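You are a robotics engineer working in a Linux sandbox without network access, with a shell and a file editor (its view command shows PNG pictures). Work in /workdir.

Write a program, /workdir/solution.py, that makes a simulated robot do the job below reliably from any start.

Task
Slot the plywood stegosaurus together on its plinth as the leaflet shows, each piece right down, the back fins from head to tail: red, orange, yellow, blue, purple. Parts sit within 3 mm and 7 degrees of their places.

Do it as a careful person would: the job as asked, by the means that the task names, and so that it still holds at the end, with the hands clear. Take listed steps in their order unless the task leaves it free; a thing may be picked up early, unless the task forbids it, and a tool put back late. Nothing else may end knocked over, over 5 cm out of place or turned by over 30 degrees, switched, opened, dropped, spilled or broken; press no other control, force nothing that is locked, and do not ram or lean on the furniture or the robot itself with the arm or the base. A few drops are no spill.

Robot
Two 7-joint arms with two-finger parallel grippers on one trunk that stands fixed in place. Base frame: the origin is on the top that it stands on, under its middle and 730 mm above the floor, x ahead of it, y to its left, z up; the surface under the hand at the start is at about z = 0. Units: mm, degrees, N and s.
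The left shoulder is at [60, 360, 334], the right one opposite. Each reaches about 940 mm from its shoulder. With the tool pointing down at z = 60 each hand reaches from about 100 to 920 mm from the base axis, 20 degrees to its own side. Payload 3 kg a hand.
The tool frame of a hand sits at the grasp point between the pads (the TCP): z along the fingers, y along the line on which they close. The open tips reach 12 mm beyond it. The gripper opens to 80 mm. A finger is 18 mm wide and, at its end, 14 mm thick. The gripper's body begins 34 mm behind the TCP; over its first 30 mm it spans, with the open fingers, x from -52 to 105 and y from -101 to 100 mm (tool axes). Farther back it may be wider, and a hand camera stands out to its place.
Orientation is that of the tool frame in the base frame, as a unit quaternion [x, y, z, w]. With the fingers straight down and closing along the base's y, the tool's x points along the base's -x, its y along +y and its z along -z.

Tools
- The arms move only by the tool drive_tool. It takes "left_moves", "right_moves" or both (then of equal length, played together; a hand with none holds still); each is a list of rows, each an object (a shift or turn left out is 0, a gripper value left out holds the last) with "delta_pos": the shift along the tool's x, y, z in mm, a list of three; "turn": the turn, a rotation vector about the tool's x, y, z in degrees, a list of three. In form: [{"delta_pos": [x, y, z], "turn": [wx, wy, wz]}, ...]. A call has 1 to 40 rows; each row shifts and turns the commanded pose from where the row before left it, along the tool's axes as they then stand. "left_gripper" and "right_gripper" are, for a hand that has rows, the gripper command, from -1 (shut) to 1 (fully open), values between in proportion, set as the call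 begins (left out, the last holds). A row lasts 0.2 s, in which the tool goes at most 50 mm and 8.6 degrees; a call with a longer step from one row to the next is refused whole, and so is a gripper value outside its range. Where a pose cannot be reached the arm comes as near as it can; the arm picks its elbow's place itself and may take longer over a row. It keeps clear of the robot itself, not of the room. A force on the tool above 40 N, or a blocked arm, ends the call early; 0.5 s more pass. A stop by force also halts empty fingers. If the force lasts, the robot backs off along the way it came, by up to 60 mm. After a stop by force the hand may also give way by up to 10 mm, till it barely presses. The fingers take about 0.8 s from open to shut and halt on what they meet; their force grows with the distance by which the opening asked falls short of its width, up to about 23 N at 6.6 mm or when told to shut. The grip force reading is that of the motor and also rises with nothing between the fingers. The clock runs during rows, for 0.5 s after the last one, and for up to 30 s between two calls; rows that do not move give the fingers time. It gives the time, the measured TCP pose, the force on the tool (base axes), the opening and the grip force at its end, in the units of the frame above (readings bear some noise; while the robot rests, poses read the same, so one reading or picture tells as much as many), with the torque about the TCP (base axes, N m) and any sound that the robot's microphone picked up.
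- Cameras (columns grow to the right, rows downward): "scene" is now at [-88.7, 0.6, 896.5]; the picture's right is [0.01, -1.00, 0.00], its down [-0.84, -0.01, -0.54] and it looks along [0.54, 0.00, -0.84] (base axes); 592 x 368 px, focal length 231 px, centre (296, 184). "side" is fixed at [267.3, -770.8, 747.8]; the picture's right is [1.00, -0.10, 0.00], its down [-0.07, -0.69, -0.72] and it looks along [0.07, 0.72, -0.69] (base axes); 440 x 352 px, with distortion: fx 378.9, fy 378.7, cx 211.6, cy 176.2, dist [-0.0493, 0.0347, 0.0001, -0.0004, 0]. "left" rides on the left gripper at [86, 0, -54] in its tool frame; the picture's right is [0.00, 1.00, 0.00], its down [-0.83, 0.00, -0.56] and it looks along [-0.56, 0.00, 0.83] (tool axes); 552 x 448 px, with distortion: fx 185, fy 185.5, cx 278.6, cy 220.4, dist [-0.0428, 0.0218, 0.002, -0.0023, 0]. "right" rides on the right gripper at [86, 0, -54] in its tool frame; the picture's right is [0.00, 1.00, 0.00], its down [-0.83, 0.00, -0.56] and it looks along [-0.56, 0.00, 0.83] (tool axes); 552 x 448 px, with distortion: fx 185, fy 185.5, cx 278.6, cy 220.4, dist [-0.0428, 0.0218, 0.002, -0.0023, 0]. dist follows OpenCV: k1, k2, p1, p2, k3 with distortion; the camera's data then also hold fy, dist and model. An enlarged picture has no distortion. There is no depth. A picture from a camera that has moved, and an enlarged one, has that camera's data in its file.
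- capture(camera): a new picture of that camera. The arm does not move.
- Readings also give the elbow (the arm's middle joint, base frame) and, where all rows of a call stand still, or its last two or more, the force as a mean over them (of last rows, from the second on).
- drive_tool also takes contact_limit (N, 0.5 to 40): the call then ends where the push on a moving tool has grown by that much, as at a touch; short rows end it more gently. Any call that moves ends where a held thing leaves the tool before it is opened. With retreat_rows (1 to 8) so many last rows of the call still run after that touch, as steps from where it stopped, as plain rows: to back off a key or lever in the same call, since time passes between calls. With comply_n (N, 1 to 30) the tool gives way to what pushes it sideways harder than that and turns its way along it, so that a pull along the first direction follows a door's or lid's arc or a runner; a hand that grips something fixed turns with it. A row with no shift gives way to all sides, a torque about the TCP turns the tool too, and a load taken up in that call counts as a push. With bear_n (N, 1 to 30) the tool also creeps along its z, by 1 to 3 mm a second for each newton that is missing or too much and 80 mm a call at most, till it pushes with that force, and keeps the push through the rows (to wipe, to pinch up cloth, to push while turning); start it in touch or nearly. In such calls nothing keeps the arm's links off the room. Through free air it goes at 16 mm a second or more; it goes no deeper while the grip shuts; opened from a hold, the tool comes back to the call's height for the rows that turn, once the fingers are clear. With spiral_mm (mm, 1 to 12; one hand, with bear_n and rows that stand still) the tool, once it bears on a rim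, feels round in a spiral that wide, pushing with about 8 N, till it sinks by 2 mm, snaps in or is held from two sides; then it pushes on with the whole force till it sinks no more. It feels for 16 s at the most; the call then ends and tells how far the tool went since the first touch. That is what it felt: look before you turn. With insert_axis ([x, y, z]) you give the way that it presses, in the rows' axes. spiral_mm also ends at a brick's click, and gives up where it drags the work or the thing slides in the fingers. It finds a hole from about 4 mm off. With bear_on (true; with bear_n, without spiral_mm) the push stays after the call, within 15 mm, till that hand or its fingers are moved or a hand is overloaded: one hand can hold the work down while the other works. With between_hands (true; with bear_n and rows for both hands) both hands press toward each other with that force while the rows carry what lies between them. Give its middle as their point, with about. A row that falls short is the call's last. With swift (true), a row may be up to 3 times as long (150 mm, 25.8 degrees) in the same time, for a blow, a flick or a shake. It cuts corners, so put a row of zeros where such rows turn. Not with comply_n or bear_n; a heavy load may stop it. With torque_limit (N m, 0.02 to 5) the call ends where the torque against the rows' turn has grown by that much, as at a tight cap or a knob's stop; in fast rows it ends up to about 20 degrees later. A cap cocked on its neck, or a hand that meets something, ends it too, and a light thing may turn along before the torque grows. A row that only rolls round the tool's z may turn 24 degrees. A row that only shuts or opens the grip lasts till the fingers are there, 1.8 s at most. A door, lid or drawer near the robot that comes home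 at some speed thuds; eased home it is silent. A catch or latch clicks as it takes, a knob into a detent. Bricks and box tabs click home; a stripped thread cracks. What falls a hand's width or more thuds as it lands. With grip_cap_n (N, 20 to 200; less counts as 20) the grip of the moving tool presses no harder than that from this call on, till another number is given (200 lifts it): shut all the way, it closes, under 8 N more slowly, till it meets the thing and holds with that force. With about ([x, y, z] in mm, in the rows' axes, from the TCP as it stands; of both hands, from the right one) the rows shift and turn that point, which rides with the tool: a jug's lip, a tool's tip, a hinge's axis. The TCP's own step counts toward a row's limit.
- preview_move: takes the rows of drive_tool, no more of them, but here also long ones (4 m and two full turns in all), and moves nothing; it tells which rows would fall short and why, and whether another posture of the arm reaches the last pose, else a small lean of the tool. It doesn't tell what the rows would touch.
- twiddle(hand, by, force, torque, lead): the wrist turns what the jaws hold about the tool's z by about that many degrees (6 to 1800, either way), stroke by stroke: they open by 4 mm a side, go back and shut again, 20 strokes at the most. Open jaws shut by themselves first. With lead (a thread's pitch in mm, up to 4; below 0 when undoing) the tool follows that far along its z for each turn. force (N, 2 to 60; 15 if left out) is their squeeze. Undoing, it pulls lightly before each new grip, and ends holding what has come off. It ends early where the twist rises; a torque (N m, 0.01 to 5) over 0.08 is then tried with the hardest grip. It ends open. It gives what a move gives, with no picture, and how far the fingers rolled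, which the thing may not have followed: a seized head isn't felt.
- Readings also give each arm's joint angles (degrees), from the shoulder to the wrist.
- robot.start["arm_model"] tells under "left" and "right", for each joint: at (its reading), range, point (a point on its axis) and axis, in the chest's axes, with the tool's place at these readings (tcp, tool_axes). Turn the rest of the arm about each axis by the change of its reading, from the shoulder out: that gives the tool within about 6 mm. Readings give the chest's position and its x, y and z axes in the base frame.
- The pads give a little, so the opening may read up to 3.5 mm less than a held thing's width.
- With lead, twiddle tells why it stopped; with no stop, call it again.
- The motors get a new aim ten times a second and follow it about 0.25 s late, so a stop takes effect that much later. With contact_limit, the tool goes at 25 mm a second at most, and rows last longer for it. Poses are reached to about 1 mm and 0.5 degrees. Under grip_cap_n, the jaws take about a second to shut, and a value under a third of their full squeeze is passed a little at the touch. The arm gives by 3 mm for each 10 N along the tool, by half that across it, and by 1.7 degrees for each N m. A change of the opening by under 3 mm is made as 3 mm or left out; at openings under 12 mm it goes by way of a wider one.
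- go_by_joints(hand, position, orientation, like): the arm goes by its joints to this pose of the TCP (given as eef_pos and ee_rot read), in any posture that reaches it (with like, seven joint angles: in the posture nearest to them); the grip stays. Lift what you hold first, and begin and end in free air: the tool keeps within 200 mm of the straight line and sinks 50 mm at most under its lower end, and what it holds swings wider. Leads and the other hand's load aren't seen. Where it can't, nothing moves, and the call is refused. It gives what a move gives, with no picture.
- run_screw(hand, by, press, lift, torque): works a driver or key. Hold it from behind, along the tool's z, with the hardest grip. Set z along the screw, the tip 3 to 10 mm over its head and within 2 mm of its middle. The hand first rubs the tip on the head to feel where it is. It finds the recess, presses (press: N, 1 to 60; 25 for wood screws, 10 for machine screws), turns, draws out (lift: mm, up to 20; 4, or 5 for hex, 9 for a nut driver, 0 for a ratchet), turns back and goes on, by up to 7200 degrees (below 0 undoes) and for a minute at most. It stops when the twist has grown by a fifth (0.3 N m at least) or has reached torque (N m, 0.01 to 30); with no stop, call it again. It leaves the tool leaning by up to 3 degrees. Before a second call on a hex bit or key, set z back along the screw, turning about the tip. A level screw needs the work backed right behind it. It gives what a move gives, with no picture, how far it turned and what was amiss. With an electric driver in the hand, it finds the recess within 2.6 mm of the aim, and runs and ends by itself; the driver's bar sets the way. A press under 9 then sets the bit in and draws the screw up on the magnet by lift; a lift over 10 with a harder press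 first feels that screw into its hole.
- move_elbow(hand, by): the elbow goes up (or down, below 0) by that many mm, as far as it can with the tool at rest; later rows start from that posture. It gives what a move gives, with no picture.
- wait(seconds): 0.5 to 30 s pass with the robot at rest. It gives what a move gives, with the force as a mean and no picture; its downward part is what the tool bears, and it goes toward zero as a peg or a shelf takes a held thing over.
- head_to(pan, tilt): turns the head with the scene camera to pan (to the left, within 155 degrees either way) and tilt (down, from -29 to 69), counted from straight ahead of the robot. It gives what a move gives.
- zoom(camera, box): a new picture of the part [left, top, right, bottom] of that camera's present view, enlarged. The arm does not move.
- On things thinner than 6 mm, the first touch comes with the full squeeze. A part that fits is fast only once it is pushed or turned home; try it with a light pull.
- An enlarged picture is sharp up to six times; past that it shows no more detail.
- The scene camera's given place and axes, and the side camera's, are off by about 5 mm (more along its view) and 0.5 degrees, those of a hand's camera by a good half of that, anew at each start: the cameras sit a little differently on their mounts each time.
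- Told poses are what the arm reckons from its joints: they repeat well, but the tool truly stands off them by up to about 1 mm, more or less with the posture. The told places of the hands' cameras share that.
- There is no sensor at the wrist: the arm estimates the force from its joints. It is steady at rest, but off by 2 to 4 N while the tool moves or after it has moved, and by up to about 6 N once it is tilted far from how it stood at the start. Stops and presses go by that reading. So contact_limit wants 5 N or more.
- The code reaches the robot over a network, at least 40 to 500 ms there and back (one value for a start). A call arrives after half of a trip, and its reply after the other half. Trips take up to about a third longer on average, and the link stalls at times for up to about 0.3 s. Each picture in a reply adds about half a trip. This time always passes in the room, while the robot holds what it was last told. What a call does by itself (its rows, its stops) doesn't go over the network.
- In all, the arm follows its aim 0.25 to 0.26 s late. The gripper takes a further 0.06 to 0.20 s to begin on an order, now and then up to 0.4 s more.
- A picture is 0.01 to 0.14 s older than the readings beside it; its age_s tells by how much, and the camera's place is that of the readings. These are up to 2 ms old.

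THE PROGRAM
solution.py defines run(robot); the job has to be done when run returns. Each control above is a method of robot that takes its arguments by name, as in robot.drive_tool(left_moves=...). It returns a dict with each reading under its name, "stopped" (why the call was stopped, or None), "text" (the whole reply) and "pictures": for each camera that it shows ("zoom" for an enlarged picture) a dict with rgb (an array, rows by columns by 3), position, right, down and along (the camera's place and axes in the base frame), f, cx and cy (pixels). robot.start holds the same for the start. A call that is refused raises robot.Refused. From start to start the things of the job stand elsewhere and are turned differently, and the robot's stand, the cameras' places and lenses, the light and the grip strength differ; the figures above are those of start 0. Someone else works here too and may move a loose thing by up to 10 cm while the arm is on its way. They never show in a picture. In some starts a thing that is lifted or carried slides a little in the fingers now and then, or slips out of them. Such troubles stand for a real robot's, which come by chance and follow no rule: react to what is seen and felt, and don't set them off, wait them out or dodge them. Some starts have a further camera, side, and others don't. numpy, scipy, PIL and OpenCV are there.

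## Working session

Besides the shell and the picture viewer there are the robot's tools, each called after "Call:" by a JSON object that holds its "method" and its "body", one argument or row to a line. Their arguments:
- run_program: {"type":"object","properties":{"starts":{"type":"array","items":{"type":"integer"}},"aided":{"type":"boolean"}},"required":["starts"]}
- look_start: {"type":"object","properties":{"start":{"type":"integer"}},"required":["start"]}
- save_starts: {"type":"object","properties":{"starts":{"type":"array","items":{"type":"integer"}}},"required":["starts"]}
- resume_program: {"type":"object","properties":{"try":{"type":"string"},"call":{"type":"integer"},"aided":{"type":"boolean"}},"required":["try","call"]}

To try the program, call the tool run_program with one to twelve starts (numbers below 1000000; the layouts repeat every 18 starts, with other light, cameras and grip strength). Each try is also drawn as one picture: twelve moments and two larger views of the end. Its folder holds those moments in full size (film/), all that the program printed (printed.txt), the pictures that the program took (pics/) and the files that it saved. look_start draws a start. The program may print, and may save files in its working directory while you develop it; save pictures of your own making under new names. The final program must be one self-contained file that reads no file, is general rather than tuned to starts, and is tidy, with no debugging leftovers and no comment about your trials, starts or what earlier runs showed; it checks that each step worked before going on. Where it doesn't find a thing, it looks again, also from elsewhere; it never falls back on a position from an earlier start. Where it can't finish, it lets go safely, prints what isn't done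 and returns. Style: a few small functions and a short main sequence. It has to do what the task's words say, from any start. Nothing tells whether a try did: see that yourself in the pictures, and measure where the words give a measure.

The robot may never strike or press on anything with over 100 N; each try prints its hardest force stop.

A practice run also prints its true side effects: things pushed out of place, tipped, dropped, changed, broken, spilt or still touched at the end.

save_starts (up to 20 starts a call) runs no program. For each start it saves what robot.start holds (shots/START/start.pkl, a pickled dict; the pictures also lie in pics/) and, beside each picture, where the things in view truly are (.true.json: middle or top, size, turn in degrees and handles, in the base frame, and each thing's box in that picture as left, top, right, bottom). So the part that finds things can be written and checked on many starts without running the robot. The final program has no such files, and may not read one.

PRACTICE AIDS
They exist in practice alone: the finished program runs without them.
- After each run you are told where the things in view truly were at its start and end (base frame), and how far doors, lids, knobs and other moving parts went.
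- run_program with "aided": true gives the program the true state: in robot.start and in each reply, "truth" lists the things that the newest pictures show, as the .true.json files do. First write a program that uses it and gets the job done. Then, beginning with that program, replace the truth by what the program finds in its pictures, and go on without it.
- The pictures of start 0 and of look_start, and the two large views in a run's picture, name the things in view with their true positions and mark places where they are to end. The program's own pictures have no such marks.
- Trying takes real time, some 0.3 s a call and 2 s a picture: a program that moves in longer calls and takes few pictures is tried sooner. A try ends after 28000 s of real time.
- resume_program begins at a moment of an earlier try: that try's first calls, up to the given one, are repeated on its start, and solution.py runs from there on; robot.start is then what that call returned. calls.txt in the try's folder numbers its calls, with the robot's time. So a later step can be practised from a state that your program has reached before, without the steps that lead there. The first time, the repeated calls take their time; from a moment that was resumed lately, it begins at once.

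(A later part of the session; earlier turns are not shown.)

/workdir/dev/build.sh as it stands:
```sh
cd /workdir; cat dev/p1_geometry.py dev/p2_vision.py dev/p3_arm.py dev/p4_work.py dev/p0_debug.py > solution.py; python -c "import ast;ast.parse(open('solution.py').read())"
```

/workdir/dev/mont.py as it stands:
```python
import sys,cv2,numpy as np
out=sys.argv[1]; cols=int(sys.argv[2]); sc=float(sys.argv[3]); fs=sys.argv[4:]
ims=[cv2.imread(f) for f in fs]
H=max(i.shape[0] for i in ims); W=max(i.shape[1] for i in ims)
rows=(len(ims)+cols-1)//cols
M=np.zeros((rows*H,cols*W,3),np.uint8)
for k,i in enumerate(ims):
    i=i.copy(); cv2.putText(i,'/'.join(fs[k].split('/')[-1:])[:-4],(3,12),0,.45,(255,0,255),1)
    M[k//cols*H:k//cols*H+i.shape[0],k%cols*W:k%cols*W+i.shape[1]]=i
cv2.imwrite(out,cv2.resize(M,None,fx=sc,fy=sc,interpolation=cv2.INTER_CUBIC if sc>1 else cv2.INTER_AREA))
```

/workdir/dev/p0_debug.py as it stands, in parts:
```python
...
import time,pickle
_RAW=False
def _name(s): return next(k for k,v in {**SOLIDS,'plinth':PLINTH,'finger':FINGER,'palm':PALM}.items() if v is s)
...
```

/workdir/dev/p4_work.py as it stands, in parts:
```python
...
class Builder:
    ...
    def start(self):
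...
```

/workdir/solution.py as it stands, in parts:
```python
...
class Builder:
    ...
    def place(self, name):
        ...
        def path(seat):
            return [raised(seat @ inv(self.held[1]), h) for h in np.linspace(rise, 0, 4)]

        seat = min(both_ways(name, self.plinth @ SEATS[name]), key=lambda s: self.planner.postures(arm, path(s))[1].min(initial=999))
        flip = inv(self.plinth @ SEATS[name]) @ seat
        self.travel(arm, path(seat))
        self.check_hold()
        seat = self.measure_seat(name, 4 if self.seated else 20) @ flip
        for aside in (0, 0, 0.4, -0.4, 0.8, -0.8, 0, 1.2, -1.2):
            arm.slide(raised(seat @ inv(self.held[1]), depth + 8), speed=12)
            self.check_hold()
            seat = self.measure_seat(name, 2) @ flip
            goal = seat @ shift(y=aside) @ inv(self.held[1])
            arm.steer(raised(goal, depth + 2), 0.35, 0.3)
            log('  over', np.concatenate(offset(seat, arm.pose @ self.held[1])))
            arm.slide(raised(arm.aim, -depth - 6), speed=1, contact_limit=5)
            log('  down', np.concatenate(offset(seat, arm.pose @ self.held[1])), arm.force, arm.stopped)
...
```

Call:
{"method": "run_program", "body": {
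  "starts": [0,1,2],
  "aided": true
}}

```text
start 0: the program ran to its end; ended at 372 s after 300 calls; force stops 0; side effects: none; picture: runs/010_start0/film.png
truly, at the start (base frame, mm): leg piece middle [231.0, 245.0, 62.0], turned 16.0 degrees; leg piece middle [246.0, 191.0, 62.0], turned 16.0 degrees; stegosaurus body middle [426.0, 14.0, 57.0], turned -83.0 degrees; red back fin middle [321.0, -295.0, 38.0], turned 17.0 degrees; orange back fin middle [359.0, -421.0, 42.0], turned 17.0 degrees; yellow back fin middle [333.0, -337.0, 46.0], turned 17.0 degrees; blue back fin middle [308.0, -252.0, 44.0], turned 17.0 degrees; purple back fin middle [346.0, -379.0, 40.0], turned 17.0 degrees; stegosaurus leaflet middle [597.0, 265.0, 133.0], turned -94.0 degrees; fin rack middle [333.0, -337.0, 12.0], turned -73.0 degrees; body rack middle [426.0, 16.0, 12.0], turned 7.0 degrees
truly, at the end (base frame, mm): leg piece middle [290.0, 0.0, 66.0], turned 0.0 degrees; leg piece middle [289.0, -100.0, 66.0], turned 0.0 degrees; stegosaurus body middle [289.0, -52.0, 120.0], turned -90.0 degrees; red back fin middle [290.0, 34.0, 136.0], turned 0.0 degrees; orange back fin middle [290.0, -8.0, 159.0], turned 0.0 degrees; yellow back fin middle [290.0, -50.0, 169.0], turned 0.0 degrees; blue back fin middle [289.0, -92.0, 161.0], turned 0.0 degrees; purple back fin middle [289.0, -134.0, 138.0], turned 0.0 degrees; letter p type block middle [340.0, -830.0, 12.0], turned -90.0 degrees; letter o type block middle [240.0, -830.0, 12.0], turned -90.0 degrees; star type block middle [140.0, -830.0, 12.0], turned -90.0 degrees; fin rack middle [333.0, -336.0, 12.0], turned -73.0 degrees; letter d type block middle [340.0, -905.0, 12.0],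 turned -90.0 degrees; star type block middle [240.0, -905.0, 12.0], turned -90.0 degrees

start 1: the program ran to its end; ended at 261 s after 202 calls; force stops 0; side effects: none; picture: runs/010_start1/film.png
truly, at the start (base frame, mm): leg piece middle [209.0, 182.0, 62.0], turned 16.0 degrees; leg piece middle [224.0, 128.0, 62.0], turned 16.0 degrees; stegosaurus body middle [436.0, -38.0, 57.0], turned -87.0 degrees; red back fin middle [347.0, -336.0, 38.0], turned -26.0 degrees; orange back fin middle [288.0, -455.0, 42.0], turned -26.0 degrees; yellow back fin middle [327.0, -376.0, 46.0], turned -26.0 degrees; blue back fin middle [366.0, -297.0, 44.0], turned -26.0 degrees; purple back fin middle [308.0, -415.0, 40.0], turned -26.0 degrees; body rack middle [436.0, -35.0, 12.0], turned 3.0 degrees; stegosaurus leaflet middle [607.0, 206.0, 133.0], turned -90.0 degrees; fin rack middle [327.0, -376.0, 12.0], turned -116.0 degrees; slate plinth middle [290.0, -50.0, 15.0], turned -90.0 degrees
truly, at the end (base frame, mm): leg piece middle [290.0, -102.0, 66.0], turned 0.0 degrees; leg piece middle [290.0, 2.0, 66.0], turned 0.0 degrees; stegosaurus body middle [293.0, -44.0, 144.0], turned -88.0 degrees; red back fin middle [347.0, -336.0, 38.0], turned -26.0 degrees; orange back fin middle [288.0, -455.0, 42.0], turned -26.0 degrees; yellow back fin middle [327.0, -376.0, 46.0], turned -26.0 degrees; blue back fin middle [366.0, -297.0, 44.0], turned -26.0 degrees; purple back fin middle [308.0, -415.0, 40.0], turned -26.0 degrees; letter p type block middle [340.0, -830.0, 12.0], turned -90.0 degrees; letter o type block middle [240.0, -830.0, 12.0], turned -90.0 degrees; fin rack middle [327.0, -376.0, 12.0], turned -116.0 degrees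; star type block middle [140.0, -830.0, 12.0], turned -90.0 degrees; letter d type block middle [340.0, -905.0, 12.0], turned -90.0 degrees; star type block middle [240.0, -905.0, 12.0], turned -90.0 degrees
body it does not go into its slot

start 2: the program ran to its end; ended at 444 s after 325 calls; force stops 0; side effects: none; picture: runs/010_start2/film.png
truly, at the start (base frame, mm): leg piece middle [194.0, 189.0, 62.0], turned 19.0 degrees; leg piece middle [212.0, 136.0, 62.0], turned 19.0 degrees; stegosaurus body middle [411.0, 2.0, 57.0], turned -91.0 degrees; red back fin middle [274.0, -312.0, 38.0], turned -13.0 degrees; orange back fin middle [243.0, -440.0, 42.0], turned -13.0 degrees; yellow back fin middle [263.0, -354.0, 46.0], turned -13.0 degrees; blue back fin middle [284.0, -269.0, 44.0], turned -13.0 degrees; purple back fin middle [253.0, -397.0, 40.0], turned -13.0 degrees; stegosaurus leaflet middle [591.0, 256.0, 133.0], turned -93.0 degrees; fin rack middle [263.0, -354.0, 12.0], turned -103.0 degrees; body rack middle [411.0, 5.0, 12.0], turned -1.0 degrees; slate plinth middle [290.0, -50.0, 15.0], turned -90.0 degrees
truly, at the end (base frame, mm): leg piece middle [290.0, -100.0, 66.0], turned 180.0 degrees; leg piece middle [290.0, 0.0, 66.0], turned 0.0 degrees; stegosaurus body middle [290.0, -52.0, 120.0], turned -91.0 degrees; red back fin middle [292.0, 34.0, 136.0], turned -1.0 degrees; orange back fin middle [291.0, -8.0, 159.0], turned -1.0 degrees; yellow back fin middle [290.0, -50.0, 169.0], turned -1.0 degrees; blue back fin middle [290.0, -92.0, 161.0], turned -1.0 degrees; purple back fin middle [288.0, -134.0, 138.0], turned -1.0 degrees; letter p type block middle [340.0, -830.0, 12.0], turned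 -90.0 degrees; letter o type block middle [240.0, -830.0, 12.0], turned -90.0 degrees; fin rack middle [263.0, -354.0, 12.0], turned -103.0 degrees; star type block middle [140.0, -830.0, 12.0], turned -90.0 degrees; letter d type block middle [340.0, -905.0, 12.0], turned -90.0 degrees; star type block middle [240.0, -905.0, 12.0], turned -90.0 degrees
```

```bash
cd /workdir && grep -v -e '(k' -e travel -e seen -e choose runs/010_start1/log.txt | cut -c1-130 | head -70; grep -e over -e down -e seated runs/010_start0/log.txt runs/010_start2/log.txt -h | cut -c1-130
```

```text
calibrated left True [ 0.08  2.2   5.15 -0.    0.09  0.17]
calibrated right True [-0.84  1.78 -5.49 -0.01  0.04  0.05]
  plinth [298.71 -48.11  -5.36  -0.11   0.37 -89.49] 0.59
  close [222.14 127.62  12.24  -0.05   0.7   15.71] 1.0 [ 0.41 -0.04  0.12  0.07  0.1  -0.13]
  gripped 9.0 [-0.5 -0.3  0.1] [ 0.5  -0.09 -0.06 -0.   -0.23 -0.16]
  hold [ 0.77 -0.04 -0.16 -0.03 -0.15 -0.06] 1.0 114.29 9.0
  hold [-0.26 -0.01  0.24 -0.01 -0.07 -0.02] 0.96 108.44 9.0
  seat [287.69 -50.1   -0.14  -0.52   0.15 -90.02] 0.71
  hold [-0.1   0.08  0.06  0.03 -0.05  0.07] 1.0 108.14 9.0
  seat [288.49 -50.25  -0.11  -0.47   0.13 -90.06] 1.0
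  over [-0.3   0.28 16.64  0.2   0.07  0.16]
  down [ 0.13 -0.15  0.85  0.2   0.07  0.16] [0.9 0.1 0.3] stopped in row 19 (right hand): the force on the tool changed by as muc
  seated [-1.86  0.18  0.96 -0.09  0.56  0.11] 0.99
  close [207.06 181.49  11.84   0.     0.6   15.77] 1.0 [ 0.34 -0.32 -0.01  0.11 -0.01 -0.05]
  gripped 9.0 [-1.2 -0.4  0.3] [-0.41 -0.42  0.33  0.18 -0.23 -0.1 ]
  hold [-0.25 -0.06  0.7  -0.04 -0.06 -0.09] 1.0 114.02 9.0
  hold [-0.1   0.   -0.   -0.    0.03  0.  ] 0.99 94.37 9.0
  seat [287.75 -49.77  -0.4   -0.56   0.08 -90.07] 0.66
  hold [-0.18 -0.01  0.33  0.01 -0.2  -0.03] 1.0 97.72 9.0
  seat [289.03 -49.92  -0.11  -0.36   0.13 -90.04] 0.9
  over [-0.34 -0.33 17.06 -0.05 -0.01  0.05]
  down [ 0.07  0.57 15.36 -0.05 -0.01  0.05] [0.4 0.3 1.7] stopped in row 5 (right hand): the force on the tool changed by as much
  hold [ 0.09 -0.03  0.   -0.02 -0.05 -0.01] 1.0 93.79 9.0
  seat [288.8  -49.6   -0.04  -0.4    0.1  -90.07] 0.93
  over [-0.13  0.11 17.17 -0.04 -0.1   0.06]
  down [ 0.22 -0.52  1.37 -0.04 -0.21  0.06] [ 1.2 -0.3 -0.2] stopped in row 19 (right hand): the force on the tool changed by as 
  seated [-1.72 -0.33  0.77 -0.03  0.45  0.03] 0.99
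  close [434.84 -32.24  12.52  -0.1    0.67 -86.59] 1.0 [ 0.28 -0.05  0.87 -0.01  0.04 -0.  ]
  gripped 9.0 [0.5 0.4 0.9] [-0.01 -0.5   0.52 -0.04 -0.1   0.17]
  hold [ 2.38  0.02  0.79 -0.02 -0.13 -0.04] 1.0 123.28 9.0
  hold [ 0.17 -0.06  0.3  -0.03 -0.18 -0.  ] 1.0 96.61 9.0
  seat [288.43 -46.78  -0.75  -0.15   0.7  -90.08] 0.71
  hold [ 0.1   0.02  0.07  0.02 -0.1  -0.  ] 0.99 101.0 9.0
  seat [288.57 -46.22  -0.67   0.02   0.58 -90.04] 0.75
  over [-0.17 -0.07 41.59  0.02  0.22 -0.16]
  down [-0.13  0.5  18.79  0.18  0.22 -0.16] [ 0.7 -1.2 -2.3] stopped in row 24 (right hand): the force on the tool changed by as 
  hold [ 0.03  0.07  0.06  0.06 -0.01 -0.  ] 0.99 102.22 9.0
  seat [288.63 -46.28  -0.71  -0.14   0.6  -90.05] 0.7
  over [-0.38 -0.26 42.3  -0.08 -0.13 -0.16]
  down [-0.11  0.27 21.41  0.08 -0.46 -0.16] [-0.1 -1.7  0.1] stopped in row 22 (right hand): the force on the tool changed by as 
  hold [ 0.07  0.    0.08 -0.01 -0.05  0.01] 0.99 101.72 9.0
  seat [288.7  -46.18  -0.72  -0.08   0.47 -90.04] 0.77
  over [-0.21  0.12 41.38 -0.08  0.18  0.41]
  down [-0.09  0.36 21.99 -0.16 -0.06  0.32] [-0.3 -0.6  0.5] stopped in row 20 (right hand): the force on the tool changed by as 
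  hold [-0.12 -0.01 -0.27 -0.02  0.12 -0.01] 0.99 103.77 9.0
  seat [288.65 -46.24  -0.66  -0.11   0.49 -90.06] 0.74
  over [-0.09 -0.9  42.37 -0.14 -0.12  0.18]
  down [ 0.19  0.01 21.27  0.02 -0.12  0.18] [1. 1. 0.] stopped in row 21 (right hand): the force on the tool changed by as much a
  hold [ 0.53 -0.01  0.67  0.01 -0.5  -0.  ] 0.99 107.62 9.0
  seat [288.73 -46.54  -0.53   0.05   0.55 -90.05] 0.76
  over [-0.17  1.15 42.18  0.2  -0.03 -0.16]
  down [-0.09  0.44 22.38  0.12 -0.11 -0.16] [-0.4 -0.8  1. ] stopped in row 20 (right hand): the force on the tool changed by as 
  hold [-0.07 -0.05 -0.25 -0.04  0.06 -0.  ] 0.99 103.1 9.0
  seat [288.46 -46.58  -0.76  -0.1    0.53 -90.03] 0.72
  over [ 0.06 -0.9  42.06  0.16  0.04  0.31]
  down [-0.65  0.03 22.35  0.16  0.04  0.31] [ 1.3 -0.4  0.3] stopped in row 20 (right hand): the force on the tool changed by as 
  hold [-0.12  0.   -0.07 -0.01  0.1  -0.01] 0.99 102.75 9.0
  seat [288.48 -46.15  -0.89  -0.01   0.55 -90.05] 0.73
  over [-0.57 -0.15 42.22  0.05  0.12 -0.17]
  down [-0.16  0.24 21.74  0.14 -0.45 -0.09] [0.3 0.4 0.7] stopped in row 21 (right hand): the force on the tool changed by as muc
  hold [ 0.14  0.08  0.15  0.06 -0.13  0.03] 0.99 108.85 9.0
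  seat [288.47 -46.16  -0.54  -0.1    0.56 -90.05] 0.69
  over [-0.48  1.5  42.02  0.03 -0.18  0.02]
  down [-0.81  1.83 22.02  0.04 -0.35  0.02] [ 0.5 -1.   0.2] stopped in row 20 (right hand): the force on the tool changed by as 
  hold [-0.18 -0.09 -0.26 -0.06  0.17 -0.03] 0.98 104.41 9.0
  seat [288.38 -46.45  -0.58  -0.02   0.56 -90.05] 0.72
  over [-0.76 -1.64 41.9  -0.1  -0.01 -0.01]
  down [-0.49 -1.54 41.71 -0.1  -0.18 -0.01] [ 0.9 -0.7  0.4] stopped in row 3 (right hand): the force on the tool changed by as m
TROUBLE body it does not go into its slot
  over [-0.22 -0.12 16.72  0.21  0.11 -0.15]
  down [-0.27  0.18 14.62  0.21 -0.   -0.15] [ 0.  -0.8 -0.3] stopped in row 5 (right hand): the force on the tool changed by as m
  over [-0.2  -0.49 16.62 -0.31 -0.01  0.21]
  down [-0.   -0.59 14.62 -0.31 -0.01  0.21] [-0.2 -0.6  0.1] stopped in row 5 (right hand): the force on the tool changed by as m
  over [ 0.13  0.23 17.08 -0.27 -0.01  0.21]
  down [ 0.02  0.53  0.68 -0.27 -0.01  0.21] [ 0.1 -0.2 -0.1] stopped in row 20 (right hand): the force on the tool changed by as 
  seated [ 0.02  0.41  0.67 -0.05  0.17  0.09] 1.0
  over [-0.09  0.24 16.58 -0.18 -0.04  0.1 ]
  down [-0.49  0.16  0.68 -0.18 -0.04  0.1 ] [ 0.6  0.8 -0.6] stopped in row 18 (right hand): the force on the tool changed by as 
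  seated [-0.58 -0.32  1.02  0.02  0.13  0.02] 0.99
  over [ 0.13  0.39 42.08  0.14 -0.04  0.15]
  down [-0.02  0.53  0.98 -0.18  0.12  0.15] [ 2.1 -0.3  0.4] stopped in row 40 (right hand): the force on the tool changed by as 
  seated [-0.12 -0.54  0.82  0.08  0.05  0.03] 0.99
  over [-0.15  0.27 31.85  0.2  -0.1  -0.2 ]
  down [ 1.28  0.85 -0.16 -0.38  0.15  0.31] [-0.9 -0.4  2. ] stopped in row 37 (right hand): the force on the tool changed by as 
  seated [ 0.96 -0.09 -0.58 -0.05  0.08  0.3 ] 1.0
  over [-0.17  0.06 31.87  0.06  0.01 -0.14]
  down [ 0.15  0.22  0.37  0.06  0.01 -0.14] [0.4 0.7 0.5] stopped in row 32 (right hand): the force on the tool changed by as muc
  seated [-0.23 -0.22 -0.28  0.01  0.12  0.14] 0.99
  over [-0.22  0.04 31.95 -0.03 -0.04 -0.  ]
  down [ 0.19  0.1   0.89 -0.03  0.07 -0.  ] [ 0.4 -1.1  0.4] stopped in row 36 (right hand): the force on the tool changed by as 
  seated [ 0.14 -0.36  0.19 -0.01  0.14  0.1 ] 0.99
  over [ 0.15 -0.13 32.96  0.03  0.13  0.07]
  down [ 0.02 -0.16  0.54  0.03 -0.45  0.07] [-0.5  0.   0.7] stopped in row 33 (right hand): the force on the tool changed by as 
  seated [-0.27 -0.55  0.17 -0.03  0.18  0.04] 1.0
  over [ 0.   -0.08 31.88  0.02 -0.19  0.21]
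  down [-0.16  0.31  0.52  0.02 -0.09  0.21] [-0.2  0.8  1.8] stopped in row 34 (right hand): the force on the tool changed by as 
  seated [-0.78 -0.18 -0.74  0.04 -0.04  0.28] 1.0
  over [ 0.31  0.65 17.3   0.09  0.11 -0.26]
  down [ 0.3   0.6  14.6  -0.03  0.11 -0.26] [-0.6 -0.5  0.5] stopped in row 6 (right hand): the force on the tool changed by as m
  over [ 0.1   0.43 16.59  0.    0.06 -0.35]
  down [-0.15  0.29  0.69  0.    0.06 -0.35] [-2.2 -0.4  1.1] stopped in row 20 (right hand): the force on the tool changed by as 
  seated [-0.79  0.15  1.01 -0.12  0.62 -0.33] 0.99
  over [ 0.39 -0.32 16.81  0.03 -0.12 -0.08]
  down [ 0.38 -0.03 14.21  0.03 -0.12 -0.08] [-0.6 -0.6 -0.3] stopped in row 6 (right hand): the force on the tool changed by as m
  over [ 0.21  0.13 17.09  0.04  0.03 -0.09]
  down [-0.15  0.01  0.69  0.04  0.03 -0.09] [-0.3 -0.4 -0.3] stopped in row 19 (right hand): the force on the tool changed by as 
  seated [-1.62 -0.3   1.09 -0.02  1.16 -0.04] 0.98
  over [-0.44 -0.1  41.74  0.14 -0.06  0.07]
  down [-0.59  0.52  0.94  0.06  0.02  0.07] [-1.3  0.1  0.7] stopped in row 40 (right hand): the force on the tool changed by as 
  seated [-0.48 -0.82  0.91 -0.18  0.04 -0.06] 0.99
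  over [-0.11  0.54 32.05  0.09 -0.45  0.06]
  down [ 1.27  0.13 -0.07  0.09 -0.23  0.06] [-1.5  0.7  3.4] stopped in row 37 (right hand): the force on the tool changed by as 
  seated [ 0.94  0.19 -0.39  0.01  0.35 -0.  ] 1.0
  over [-0.03  0.2  32.19 -0.05  0.04 -0.05]
  down [ 0.23  0.1   0.59 -0.05  0.04 -0.05] [-1.1  0.8  2.6] stopped in row 32 (right hand): the force on the tool changed by as 
  seated [ 0.36 -0.1   0.21  0.02  0.07 -0.1 ] 0.96
  over [ 0.01 -0.12 32.   -0.06 -0.    0.05]
  down [-0.31  0.36  0.5   0.05  0.25  0.02] [-0.5  2.5  1.9] stopped in row 34 (right hand): the force on the tool changed by as 
  seated [ 0.28  0.17  0.35 -0.02  0.03  0.  ] 0.98
  over [-0.25 -0.83 31.65 -0.07 -0.08  0.34]
  down [-0.07 -0.63  0.15 -0.07 -0.08  0.34] [0.3 1.4 2.6] stopped in row 34 (right hand): the force on the tool changed by as muc
  seated [ 0.21 -0.63 -0.05  0.01 -0.05  0.31] 1.0
  over [ 0.13 -0.88 32.21 -0.02 -0.06  0.06]
  down [-0.42 -0.4   1.97 -0.02 -0.16  0.06] [0.7 1.5 1.6] stopped in row 33 (right hand): the force on the tool changed by as muc
  seated [-0.19 -0.12 -0.45  0.02 -0.05 -0.53] 1.0
```

View /workdir/runs/010_start1/film.png

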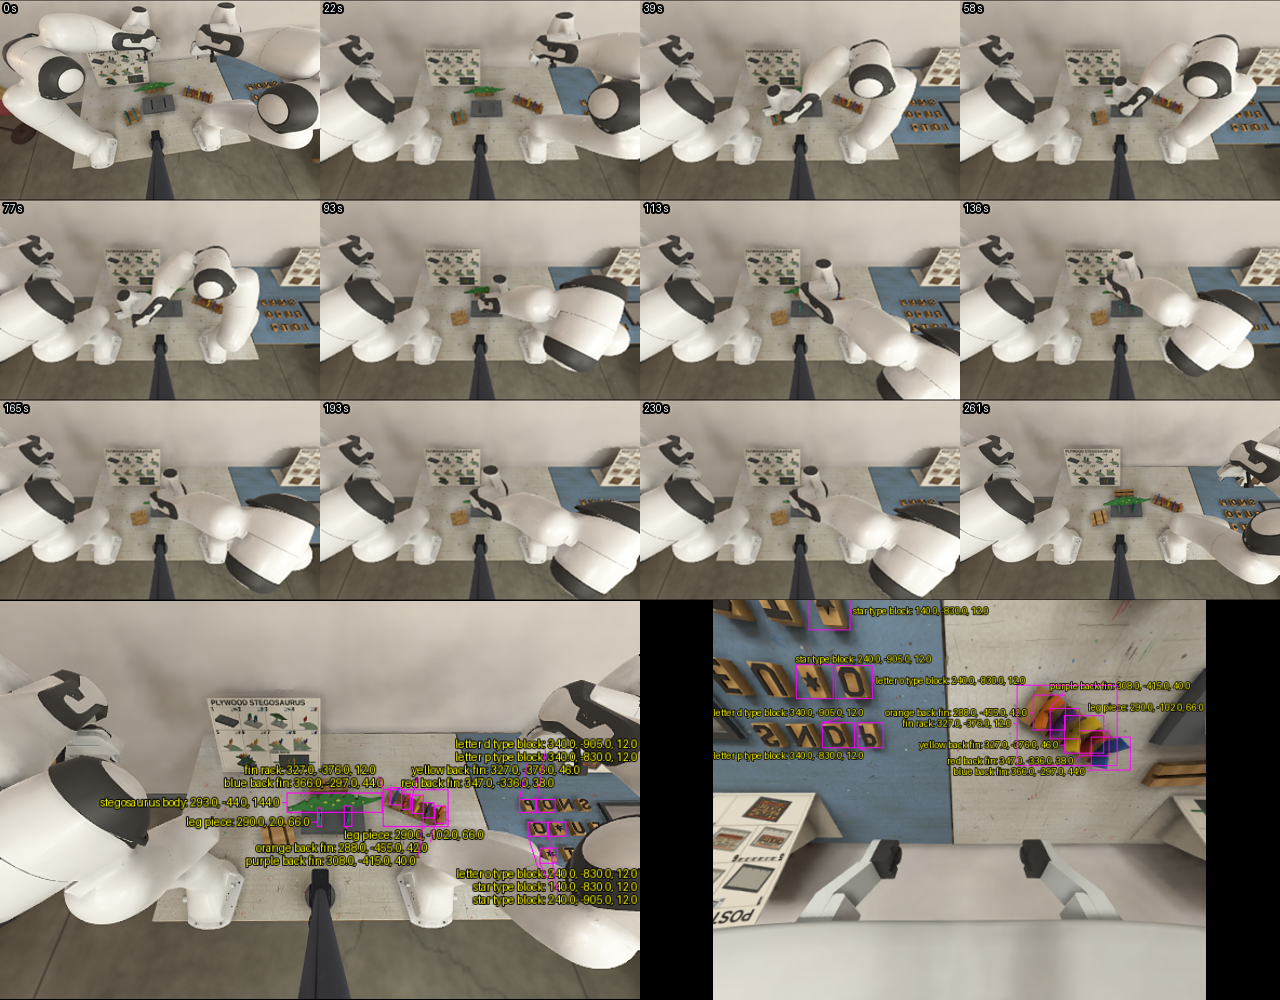

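```bash
cd /workdir && grep -n -A14 'choose body' runs/010_start1/log.txt | cut -c1-130 | tail -22;  grep -h -A14 'choose body' runs/010_start0/log.txt runs/010_start2/log.txt | grep -e close -e hold -e seat| cut -c1-130; python dev/mont.py pics/m.png 3 1.1 runs/010_start1/k0{15,16,17,18,19,20}.jpg
```

```text
65:choose body 4.33 right [442.83 -31.97  10.29   0.6    0.72 -85.59] [  0.   0.  63. 180.   0. 180.]
66-travel right [372.44 -38.18 192.54] cost 4.33 route 0.0 [-31.77 -18.97  79.74 145.63  29.52  40.77 110.11]
67-  seen green [434.87 -31.95  11.65  -0.09   0.63 -86.58] 0.99
68-  close [434.84 -32.24  12.52  -0.1    0.67 -86.59] 1.0 [ 0.28 -0.05  0.87 -0.01  0.04 -0.  ]
69-      (k17)
70-  gripped 9.0 [0.5 0.4 0.9] [-0.01 -0.5   0.52 -0.04 -0.1   0.17]
71-  hold [ 2.38  0.02  0.79 -0.02 -0.13 -0.04] 1.0 123.28 9.0
72-      (k18)
73-travel right [289.71 -47.61 207.27] cost 0.0 route 0.0 [-11.29 -37.34  68.37 153.45  45.88  52.6  110.14]
74-  hold [ 0.17 -0.06  0.3  -0.03 -0.18 -0.  ] 1.0 96.61 9.0
75-      (k19)
76-  seat [288.43 -46.78  -0.75  -0.15   0.7  -90.08] 0.71
77-      (k20)
78-  hold [ 0.1   0.02  0.07  0.02 -0.1  -0.  ] 0.99 101.0 9.0
79-      (k21)
  close [424.28  14.56  12.86  -0.08  -0.07 -83.54] 1.0 [-0.38 -0.03  0.32  0.05  0.   -0.01]
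  hold [-1.7   0.   -0.24 -0.02  0.26 -0.12] 1.0 122.88 9.0
  hold [ 0.05  0.04  0.05  0.01 -0.07  0.01] 1.0 116.48 9.0
  seat [288.3  -51.59   0.12  -0.17  -0.2  -90.09] 0.8
  hold [ 0.    0.04 -0.01  0.02 -0.01  0.01] 1.0 117.26 9.0
  close [409.81   4.17  12.74  -0.19   0.04 -91.  ] 1.0 [-0.12 -0.03  0.25 -0.08 -0.07  0.02]
  hold [ 0.36 -0.04 -0.17 -0.1   0.15  0.07] 1.0 128.97 9.0
  hold [ 0.21 -0.04 -0.18 -0.01 -0.2   0.02] 0.97 109.69 9.0
  seat [288.71 -50.02   0.09  -0.16   0.02 -90.03] 0.72
  hold [-0.14 -0.06  0.18 -0.01  0.13  0.01] 0.99 110.84 9.0
```

View /workdir/pics/m.png

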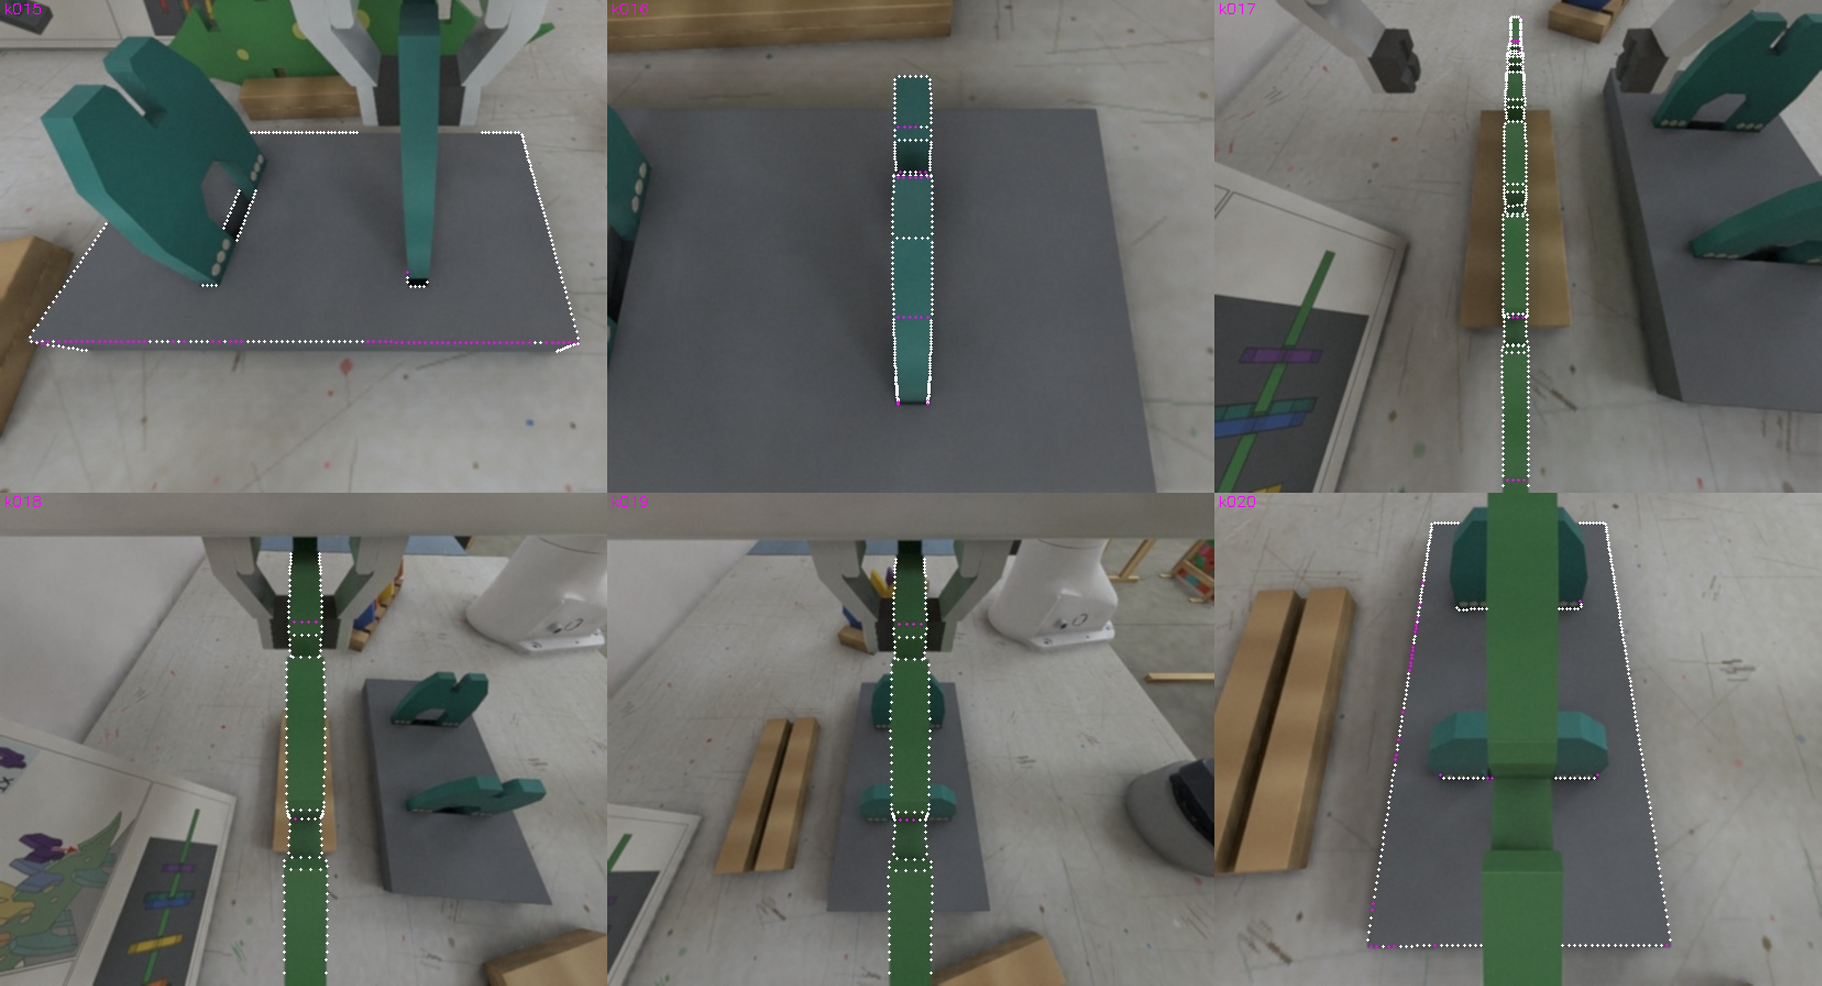

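```bash
cd /workdir && sed -i 's/_RAW=False/_RAW=True/' dev/p0_debug.py; sh dev/build.sh; sed -i 's/for aside in (0, 0, 0.4, -0.4, 0.8, -0.8, 0, 1.2, -1.2):/for aside in (0, 0, 0.4)[:1 if name=="body" else 3]:/' solution.py; grep -n 'for aside' solution.py
```

```text
855:        for aside in (0, 0, 0.4)[:1 if name=="body" else 3]:
```

Call:
{"method": "run_program", "body": {
  "starts": [1],
  "aided": true
}}

```text
start 1: the program ran to its end; ended at 83 s after 71 calls; force stops 0; side effects: none; picture: runs/011_start1/film.png
truly, at the start (base frame, mm): leg piece middle [209.0, 182.0, 62.0], turned 16.0 degrees; leg piece middle [224.0, 128.0, 62.0], turned 16.0 degrees; stegosaurus body middle [436.0, -38.0, 57.0], turned -87.0 degrees; red back fin middle [347.0, -336.0, 38.0], turned -26.0 degrees; orange back fin middle [288.0, -455.0, 42.0], turned -26.0 degrees; yellow back fin middle [327.0, -376.0, 46.0], turned -26.0 degrees; blue back fin middle [366.0, -297.0, 44.0], turned -26.0 degrees; purple back fin middle [308.0, -415.0, 40.0], turned -26.0 degrees; body rack middle [436.0, -35.0, 12.0], turned 3.0 degrees; stegosaurus leaflet middle [607.0, 206.0, 133.0], turned -90.0 degrees; fin rack middle [327.0, -376.0, 12.0], turned -116.0 degrees; slate plinth middle [290.0, -50.0, 15.0], turned -90.0 degrees
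truly, at the end (base frame, mm): leg piece middle [209.0, 182.0, 62.0], turned 16.0 degrees; leg piece middle [290.0, 0.0, 66.0], turned 0.0 degrees; stegosaurus body middle [436.0, -38.0, 57.0], turned -87.0 degrees; red back fin middle [347.0, -336.0, 38.0], turned -26.0 degrees; orange back fin middle [288.0, -455.0, 42.0], turned -26.0 degrees; yellow back fin middle [327.0, -376.0, 46.0], turned -26.0 degrees; blue back fin middle [366.0, -297.0, 44.0], turned -26.0 degrees; purple back fin middle [308.0, -415.0, 40.0], turned -26.0 degrees; letter p type block middle [340.0, -830.0, 12.0], turned -90.0 degrees; letter o type block middle [240.0, -830.0, 12.0], turned -90.0 degrees; fin rack middle [327.0, -376.0, 12.0], turned -116.0 degrees; star type block middle [140.0, -830.0, 12.0], turned -90.0 degrees; letter d type block middle [340.0, -905.0, 12.0], turned -90.0 degrees; star type block middle [240.0, -905.0, 12.0], turned -90.0 degrees
front legs it does not go into its slot
```

```bash
cd /workdir && grep -v -e travel -e choose runs/011_start1/log.txt | cut -c1-130 | head -70; head -12 runs/010_start1/log.txt | cut -c1-130
```

```text
calibrated left True [ 0.07  2.2   5.15 -0.    0.1   0.17]
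calibrated right True [-0.82  1.78 -5.49 -0.01  0.03  0.05]
  plinth [298.69 -48.11  -5.26  -0.11   0.37 -89.48] 0.6
  seen teal [228.69 128.74  11.96   0.67   0.06  16.27] 1.0
  seen teal [212.9  180.7   11.97   0.03   0.48  16.33] 0.95
  seen teal [228.69 128.74  11.96   0.67   0.06  16.27] 1.0
  seen teal [212.9  180.7   11.97   0.03   0.48  16.33] 0.95
  seen green [442.71 -31.82  10.41   0.58   0.82 -85.53] 0.9
  seen red [ 354.56 -330.62   11.91   -0.37   -0.12  153.87] 0.95
  seen yellow [ 334.88 -370.35   11.92    0.5    -0.16  153.86] 0.9
  seen blue [ 372.68 -291.11   11.95   -0.35   -1.08  153.85] 1.0
  seen purple [ 316.72 -409.41   11.98    0.03    0.75  153.53] 0.93
  seen orange [ 296.48 -448.17   11.9     0.35   -0.17  153.57] 0.89
  seen teal [207.21 182.13  11.71  -0.     0.45  15.72] 0.99
  seen teal [222.04 127.67  12.2   -0.13   0.58  15.83] 1.0
  close [221.96 127.8   12.32  -0.     0.69  15.73] 1.0 [-0.04  0.15  0.12  0.13  0.11 -0.1 ]
      (k1)
  gripped 9.0 [-0.8 -0.5  0.5] [-0.42 -0.37  0.11  0.24  0.03 -0.01]
  hold [ 0.35 -0.03  0.   -0.03 -0.36 -0.06] 1.0 114.44 9.0
      (k2)
  hold [-0.31 -0.02  0.15 -0.01 -0.03 -0.02] 1.0 105.98 9.0
      (k3)
  seat [287.52 -50.07  -0.28  -0.51   0.11 -90.04] 0.7
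      (k4)
  hold [-0.01 -0.01  0.13  0.   -0.08 -0.03] 1.0 109.1 9.0
      (k5)
  seat [288.35 -50.4   -0.28  -0.46   0.14 -90.05] 1.0
      (k6)
  over [-0.43  0.02 17.14 -0.18 -0.13 -0.05]
  down [-0.61 -0.19 14.84 -0.18 -0.13 -0.05] [-0.3  0.   1.9] stopped in row 5 (right hand): the force on the tool changed by as m
  hold [ 0.06 -0.01  0.04 -0.02 -0.06  0.04] 1.0 106.47 9.0
      (k7)
  seat [288.54 -50.12  -0.19  -0.42   0.15 -90.02] 1.0
      (k8)
  over [ 0.14  0.07 16.79  0.13 -0.26 -0.05]
  down [ 0.37  0.16 13.09  0.13 -0.26 -0.05] [0.9 0.3 0.1] stopped in row 6 (right hand): the force on the tool changed by as much
  hold [ 0.01  0.02 -0.02  0.01  0.02  0.01] 0.99 107.66 9.0
      (k9)
  seat [288.56 -50.32  -0.51  -0.42   0.12 -90.06] 1.0
      (k10)
  over [-0.48 -0.15 16.92 -0.4   0.22 -0.01]
  down [-0.46 -0.15 15.12 -0.4   0.22 -0.01] [ 0.8 -0.4  0.7] stopped in row 5 (right hand): the force on the tool changed by as m
TROUBLE front legs it does not go into its slot
travel left [330. 620. 340.] cost 0.0 route 0.0 [-41.96 -31.23  -1.82 148.06  -1.06  63.15 -43.04]
calibrated left True [ 0.08  2.2   5.15 -0.    0.09  0.17]
travel right [ 330. -620.  340.] cost 0.0 route 0.0 [-13.43 -35.26 -27.62 147.5  -17.09  65.56 -29.31]
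calibrated right True [-0.84  1.78 -5.49 -0.01  0.04  0.05]
  plinth [298.71 -48.11  -5.36  -0.11   0.37 -89.49] 0.59
  seen teal [228.74 128.75  11.96   0.66   0.03  16.29] 1.0
  seen teal [213.01 180.68  11.95  -0.01   0.42  16.37] 0.95
  seen teal [228.74 128.75  11.96   0.66   0.03  16.29] 1.0
  seen teal [213.01 180.68  11.95  -0.01   0.42  16.37] 0.95
  seen green [442.83 -31.97  10.29   0.6    0.72 -85.59] 0.9
  seen red [ 354.59 -330.62   11.93   -0.38   -0.09  153.8 ] 0.95
  seen yellow [ 334.92 -370.47   11.91    0.58   -0.12  153.86] 0.91
```

```bash
cd /workdir && cat dev/t_bundle.py; ls runs/011_start1/pics | head -50; cat runs/011_start1/pics/$(ls runs/011_start1/pics | grep json | tail -3 | head -1); python - <<'EOF'
import pickle
for s in range(0,18,1):
    d=pickle.load(open(f'/workdir/shots/{s}/start.pkl','rb'))
    print(s,[ (k,round(p['f'],1),round(p.get('fy',0),1),round(p['cx'],1),round(p['cy'],1),p['rgb'].shape[:2]) for k,p in d['pictures'].items() if k in('right','left')], d['pictures']['right'].get('dist'))
EOF
```

```text
exec(open('dev/lib.py').read())
from scipy.optimize import least_squares
PLS={0:(290,-50),5:(290,50),6:(290,-150),10:(290,-150),14:(290,-50),16:(290,100)}
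OUT={}
for s in PLS:
    D=pickle.load(open(f'runs/006_start{s}/data.pkl','rb')); P=shift(*PLS[s])@turn(z=-90)
    for h in ('left','right'):
        W=white_of(D['start']['pictures'][h]); ks=[f'{h}pl{k}' for k in range(5)]+[h+'over']
        obs=[];fits=[]
        for k in ks:
            v=View(D[k],W,frame_of(D[k])); p,q=fit([v],PLINTH,P,(5,5,5,1,1,1),7,2); e=Edges(v,PLINTH,p,.6,2); obs.append(e); fits.append((p,q))
        def res(x):
            r=[x[:6]/[3,3,3,.4,.4,.4],x[8:]/np.tile([.5,.5,.5,.1,.1,.1],6)]
            for i,(k,e) in enumerate(zip(ks,obs)):
                e.view.pose=frame_of(D[k])@nudge(x[:6]+x[8+6*i:14+6*i]); pts=e.points.copy()
                g=(abs(pts[:,0])<60)&(abs(pts[:,1])<45); lx=pts[:,0]-50*np.sign(pts[:,0])
                pts[g,0]+=(lx*x[6]/5)[g]; pts[g,1]+=(pts[:,1]*x[7]/41)[g]
                m=np.sum((e.view.project(put(P,pts))-e.spots)*e.normals,1)*e.weights/.3
                r.append(np.sign(m)*np.sqrt(np.log1p(m*m)) if rob else m*.3)
            return np.concatenate(r)
        x=np.zeros(44)
        for rob in (0,1): x=least_squares(res,x).x
        OUT[s,h]=x[:6]
        print(s,h,x[:6],'slot',2*(5+x[6]).round(2),2*(41+x[7]).round(2),'rms view',x[8:].reshape(6,6).std(0),np.round([q for p,q in fits],2), 'medres',np.median(abs(res(x)))*.3)
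pickle.dump(OUT,open('dev/mounts.pkl','wb'))
000_left.json
000_left.png
000_right.json
000_right.png
000_scene.json
000_scene.png
000_side.json
000_side.png
002_zoom.json
002_zoom.png
010_zoom.json
010_zoom.png
015_zoom.json
015_zoom.png
016_zoom.json
016_zoom.png
017_zoom.json
017_zoom.png
018_zoom.json
018_zoom.png
025_zoom.json
025_zoom.png
028_zoom.json
028_zoom.png
037_zoom.json
037_zoom.png
041_zoom.json
041_zoom.png
042_zoom.json
042_zoom.png
044_zoom.json
044_zoom.png
045_zoom.json
045_zoom.png
056_zoom.json
056_zoom.png
057_zoom.json
057_zoom.png
066_zoom.json
066_zoom.png
068_zoom.json
068_zoom.png
077_zoom.json
077_zoom.png
078_zoom.json
078_zoom.png
{"position": [204.4, 0.5, 165.8], "right": [-0.0017, 1.0, 0.0071], "down": [0.833, -0.0026, 0.5533], "along": [0.5533, 0.0068, -0.8329], "f": 271.4, "cx": 382.4, "cy": 264.0, "age_s": 0.024}0 [('right', 185.0, 185.5, 278.6, 220.4, (448, 552)), ('left', 185.0, 185.5, 278.6, 220.4, (448, 552))] [-0.0428  0.0218  0.002  -0.0023  0.    ]
1 [('right', 185.0, 185.5, 278.6, 220.4, (448, 552)), ('left', 185.0, 185.5, 278.6, 220.4, (448, 552))] [-0.0428  0.0218  0.002  -0.0023  0.    ]
2 [('right', 185.0, 185.5, 278.6, 220.4, (448, 552)), ('left', 185.0, 185.5, 278.6, 220.4, (448, 552))] [-0.0428  0.0218  0.002  -0.0023  0.    ]
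3 [('right', 185.0, 185.5, 278.6, 220.4, (448, 552)), ('left', 185.0, 185.5, 278.6, 220.4, (448, 552))] [-0.0428  0.0218  0.002  -0.0023  0.    ]
4 [('right', 185.0, 185.5, 278.6, 220.4, (448, 552)), ('left', 185.0, 185.5, 278.6, 220.4, (448, 552))] [-0.0428  0.0218  0.002  -0.0023  0.    ]
5 [('right', 185.0, 185.5, 278.6, 220.4, (448, 552)), ('left', 185.0, 185.5, 278.6, 220.4, (448, 552))] [-0.0428  0.0218  0.002  -0.0023  0.    ]
6 [('right', 185.0, 185.5, 278.6, 220.4, (448, 552)), ('left', 185.0, 185.5, 278.6, 220.4, (448, 552))] [-0.0428  0.0218  0.002  -0.0023  0.    ]
7 [('right', 185.0, 185.5, 278.6, 220.4, (448, 552)), ('left', 185.0, 185.5, 278.6, 220.4, (448, 552))] [-0.0428  0.0218  0.002  -0.0023  0.    ]
8 [('right', 185.0, 185.5, 278.6, 220.4, (448, 552)), ('left', 185.0, 185.5, 278.6, 220.4, (448, 552))] [-0.0428  0.0218  0.002  -0.0023  0.    ]
9 [('right', 185.0, 185.5, 278.6, 220.4, (448, 552)), ('left', 185.0, 185.5, 278.6, 220.4, (448, 552))] [-0.0428  0.0218  0.002  -0.0023  0.    ]
10 [('right', 185.0, 185.5, 278.6, 220.4, (448, 552)), ('left', 185.0, 185.5, 278.6, 220.4, (448, 552))] [-0.0428  0.0218  0.002  -0.0023  0.    ]
11 [('right', 185.0, 185.5, 278.6, 220.4, (448, 552)), ('left', 185.0, 185.5, 278.6, 220.4, (448, 552))] [-0.0428  0.0218  0.002  -0.0023  0.    ]
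12 [('right', 185.0, 185.5, 278.6, 220.4, (448, 552)), ('left', 185.0, 185.5, 278.6, 220.4, (448, 552))] [-0.0428  0.0218  0.002  -0.0023  0.    ]
13 [('right', 185.0, 185.5, 278.6, 220.4, (448, 552)), ('left', 185.0, 185.5, 278.6, 220.4, (448, 552))] [-0.0428  0.0218  0.002  -0.0023  0.    ]
14 [('right', 185.0, 185.5, 278.6, 220.4, (448, 552)), ('left', 185.0, 185.5, 278.6, 220.4, (448, 552))] [-0.0428  0.0218  0.002  -0.0023  0.    ]
15 [('right', 185.0, 185.5, 278.6, 220.4, (448, 552)), ('left', 185.0, 185.5, 278.6, 220.4, (448, 552))] [-0.0428  0.0218  0.002  -0.0023  0.    ]
16 [('right', 185.0, 185.5, 278.6, 220.4, (448, 552)), ('left', 185.0, 185.5, 278.6, 220.4, (448, 552))] [-0.0428  0.0218  0.002  -0.0023  0.    ]
17 [('right', 185.0, 185.5, 278.6, 220.4, (448, 552)), ('left', 185.0, 185.5, 278.6, 220.4, (448, 552))] [-0.0428  0.0218  0.002  -0.0023  0.    ]
```

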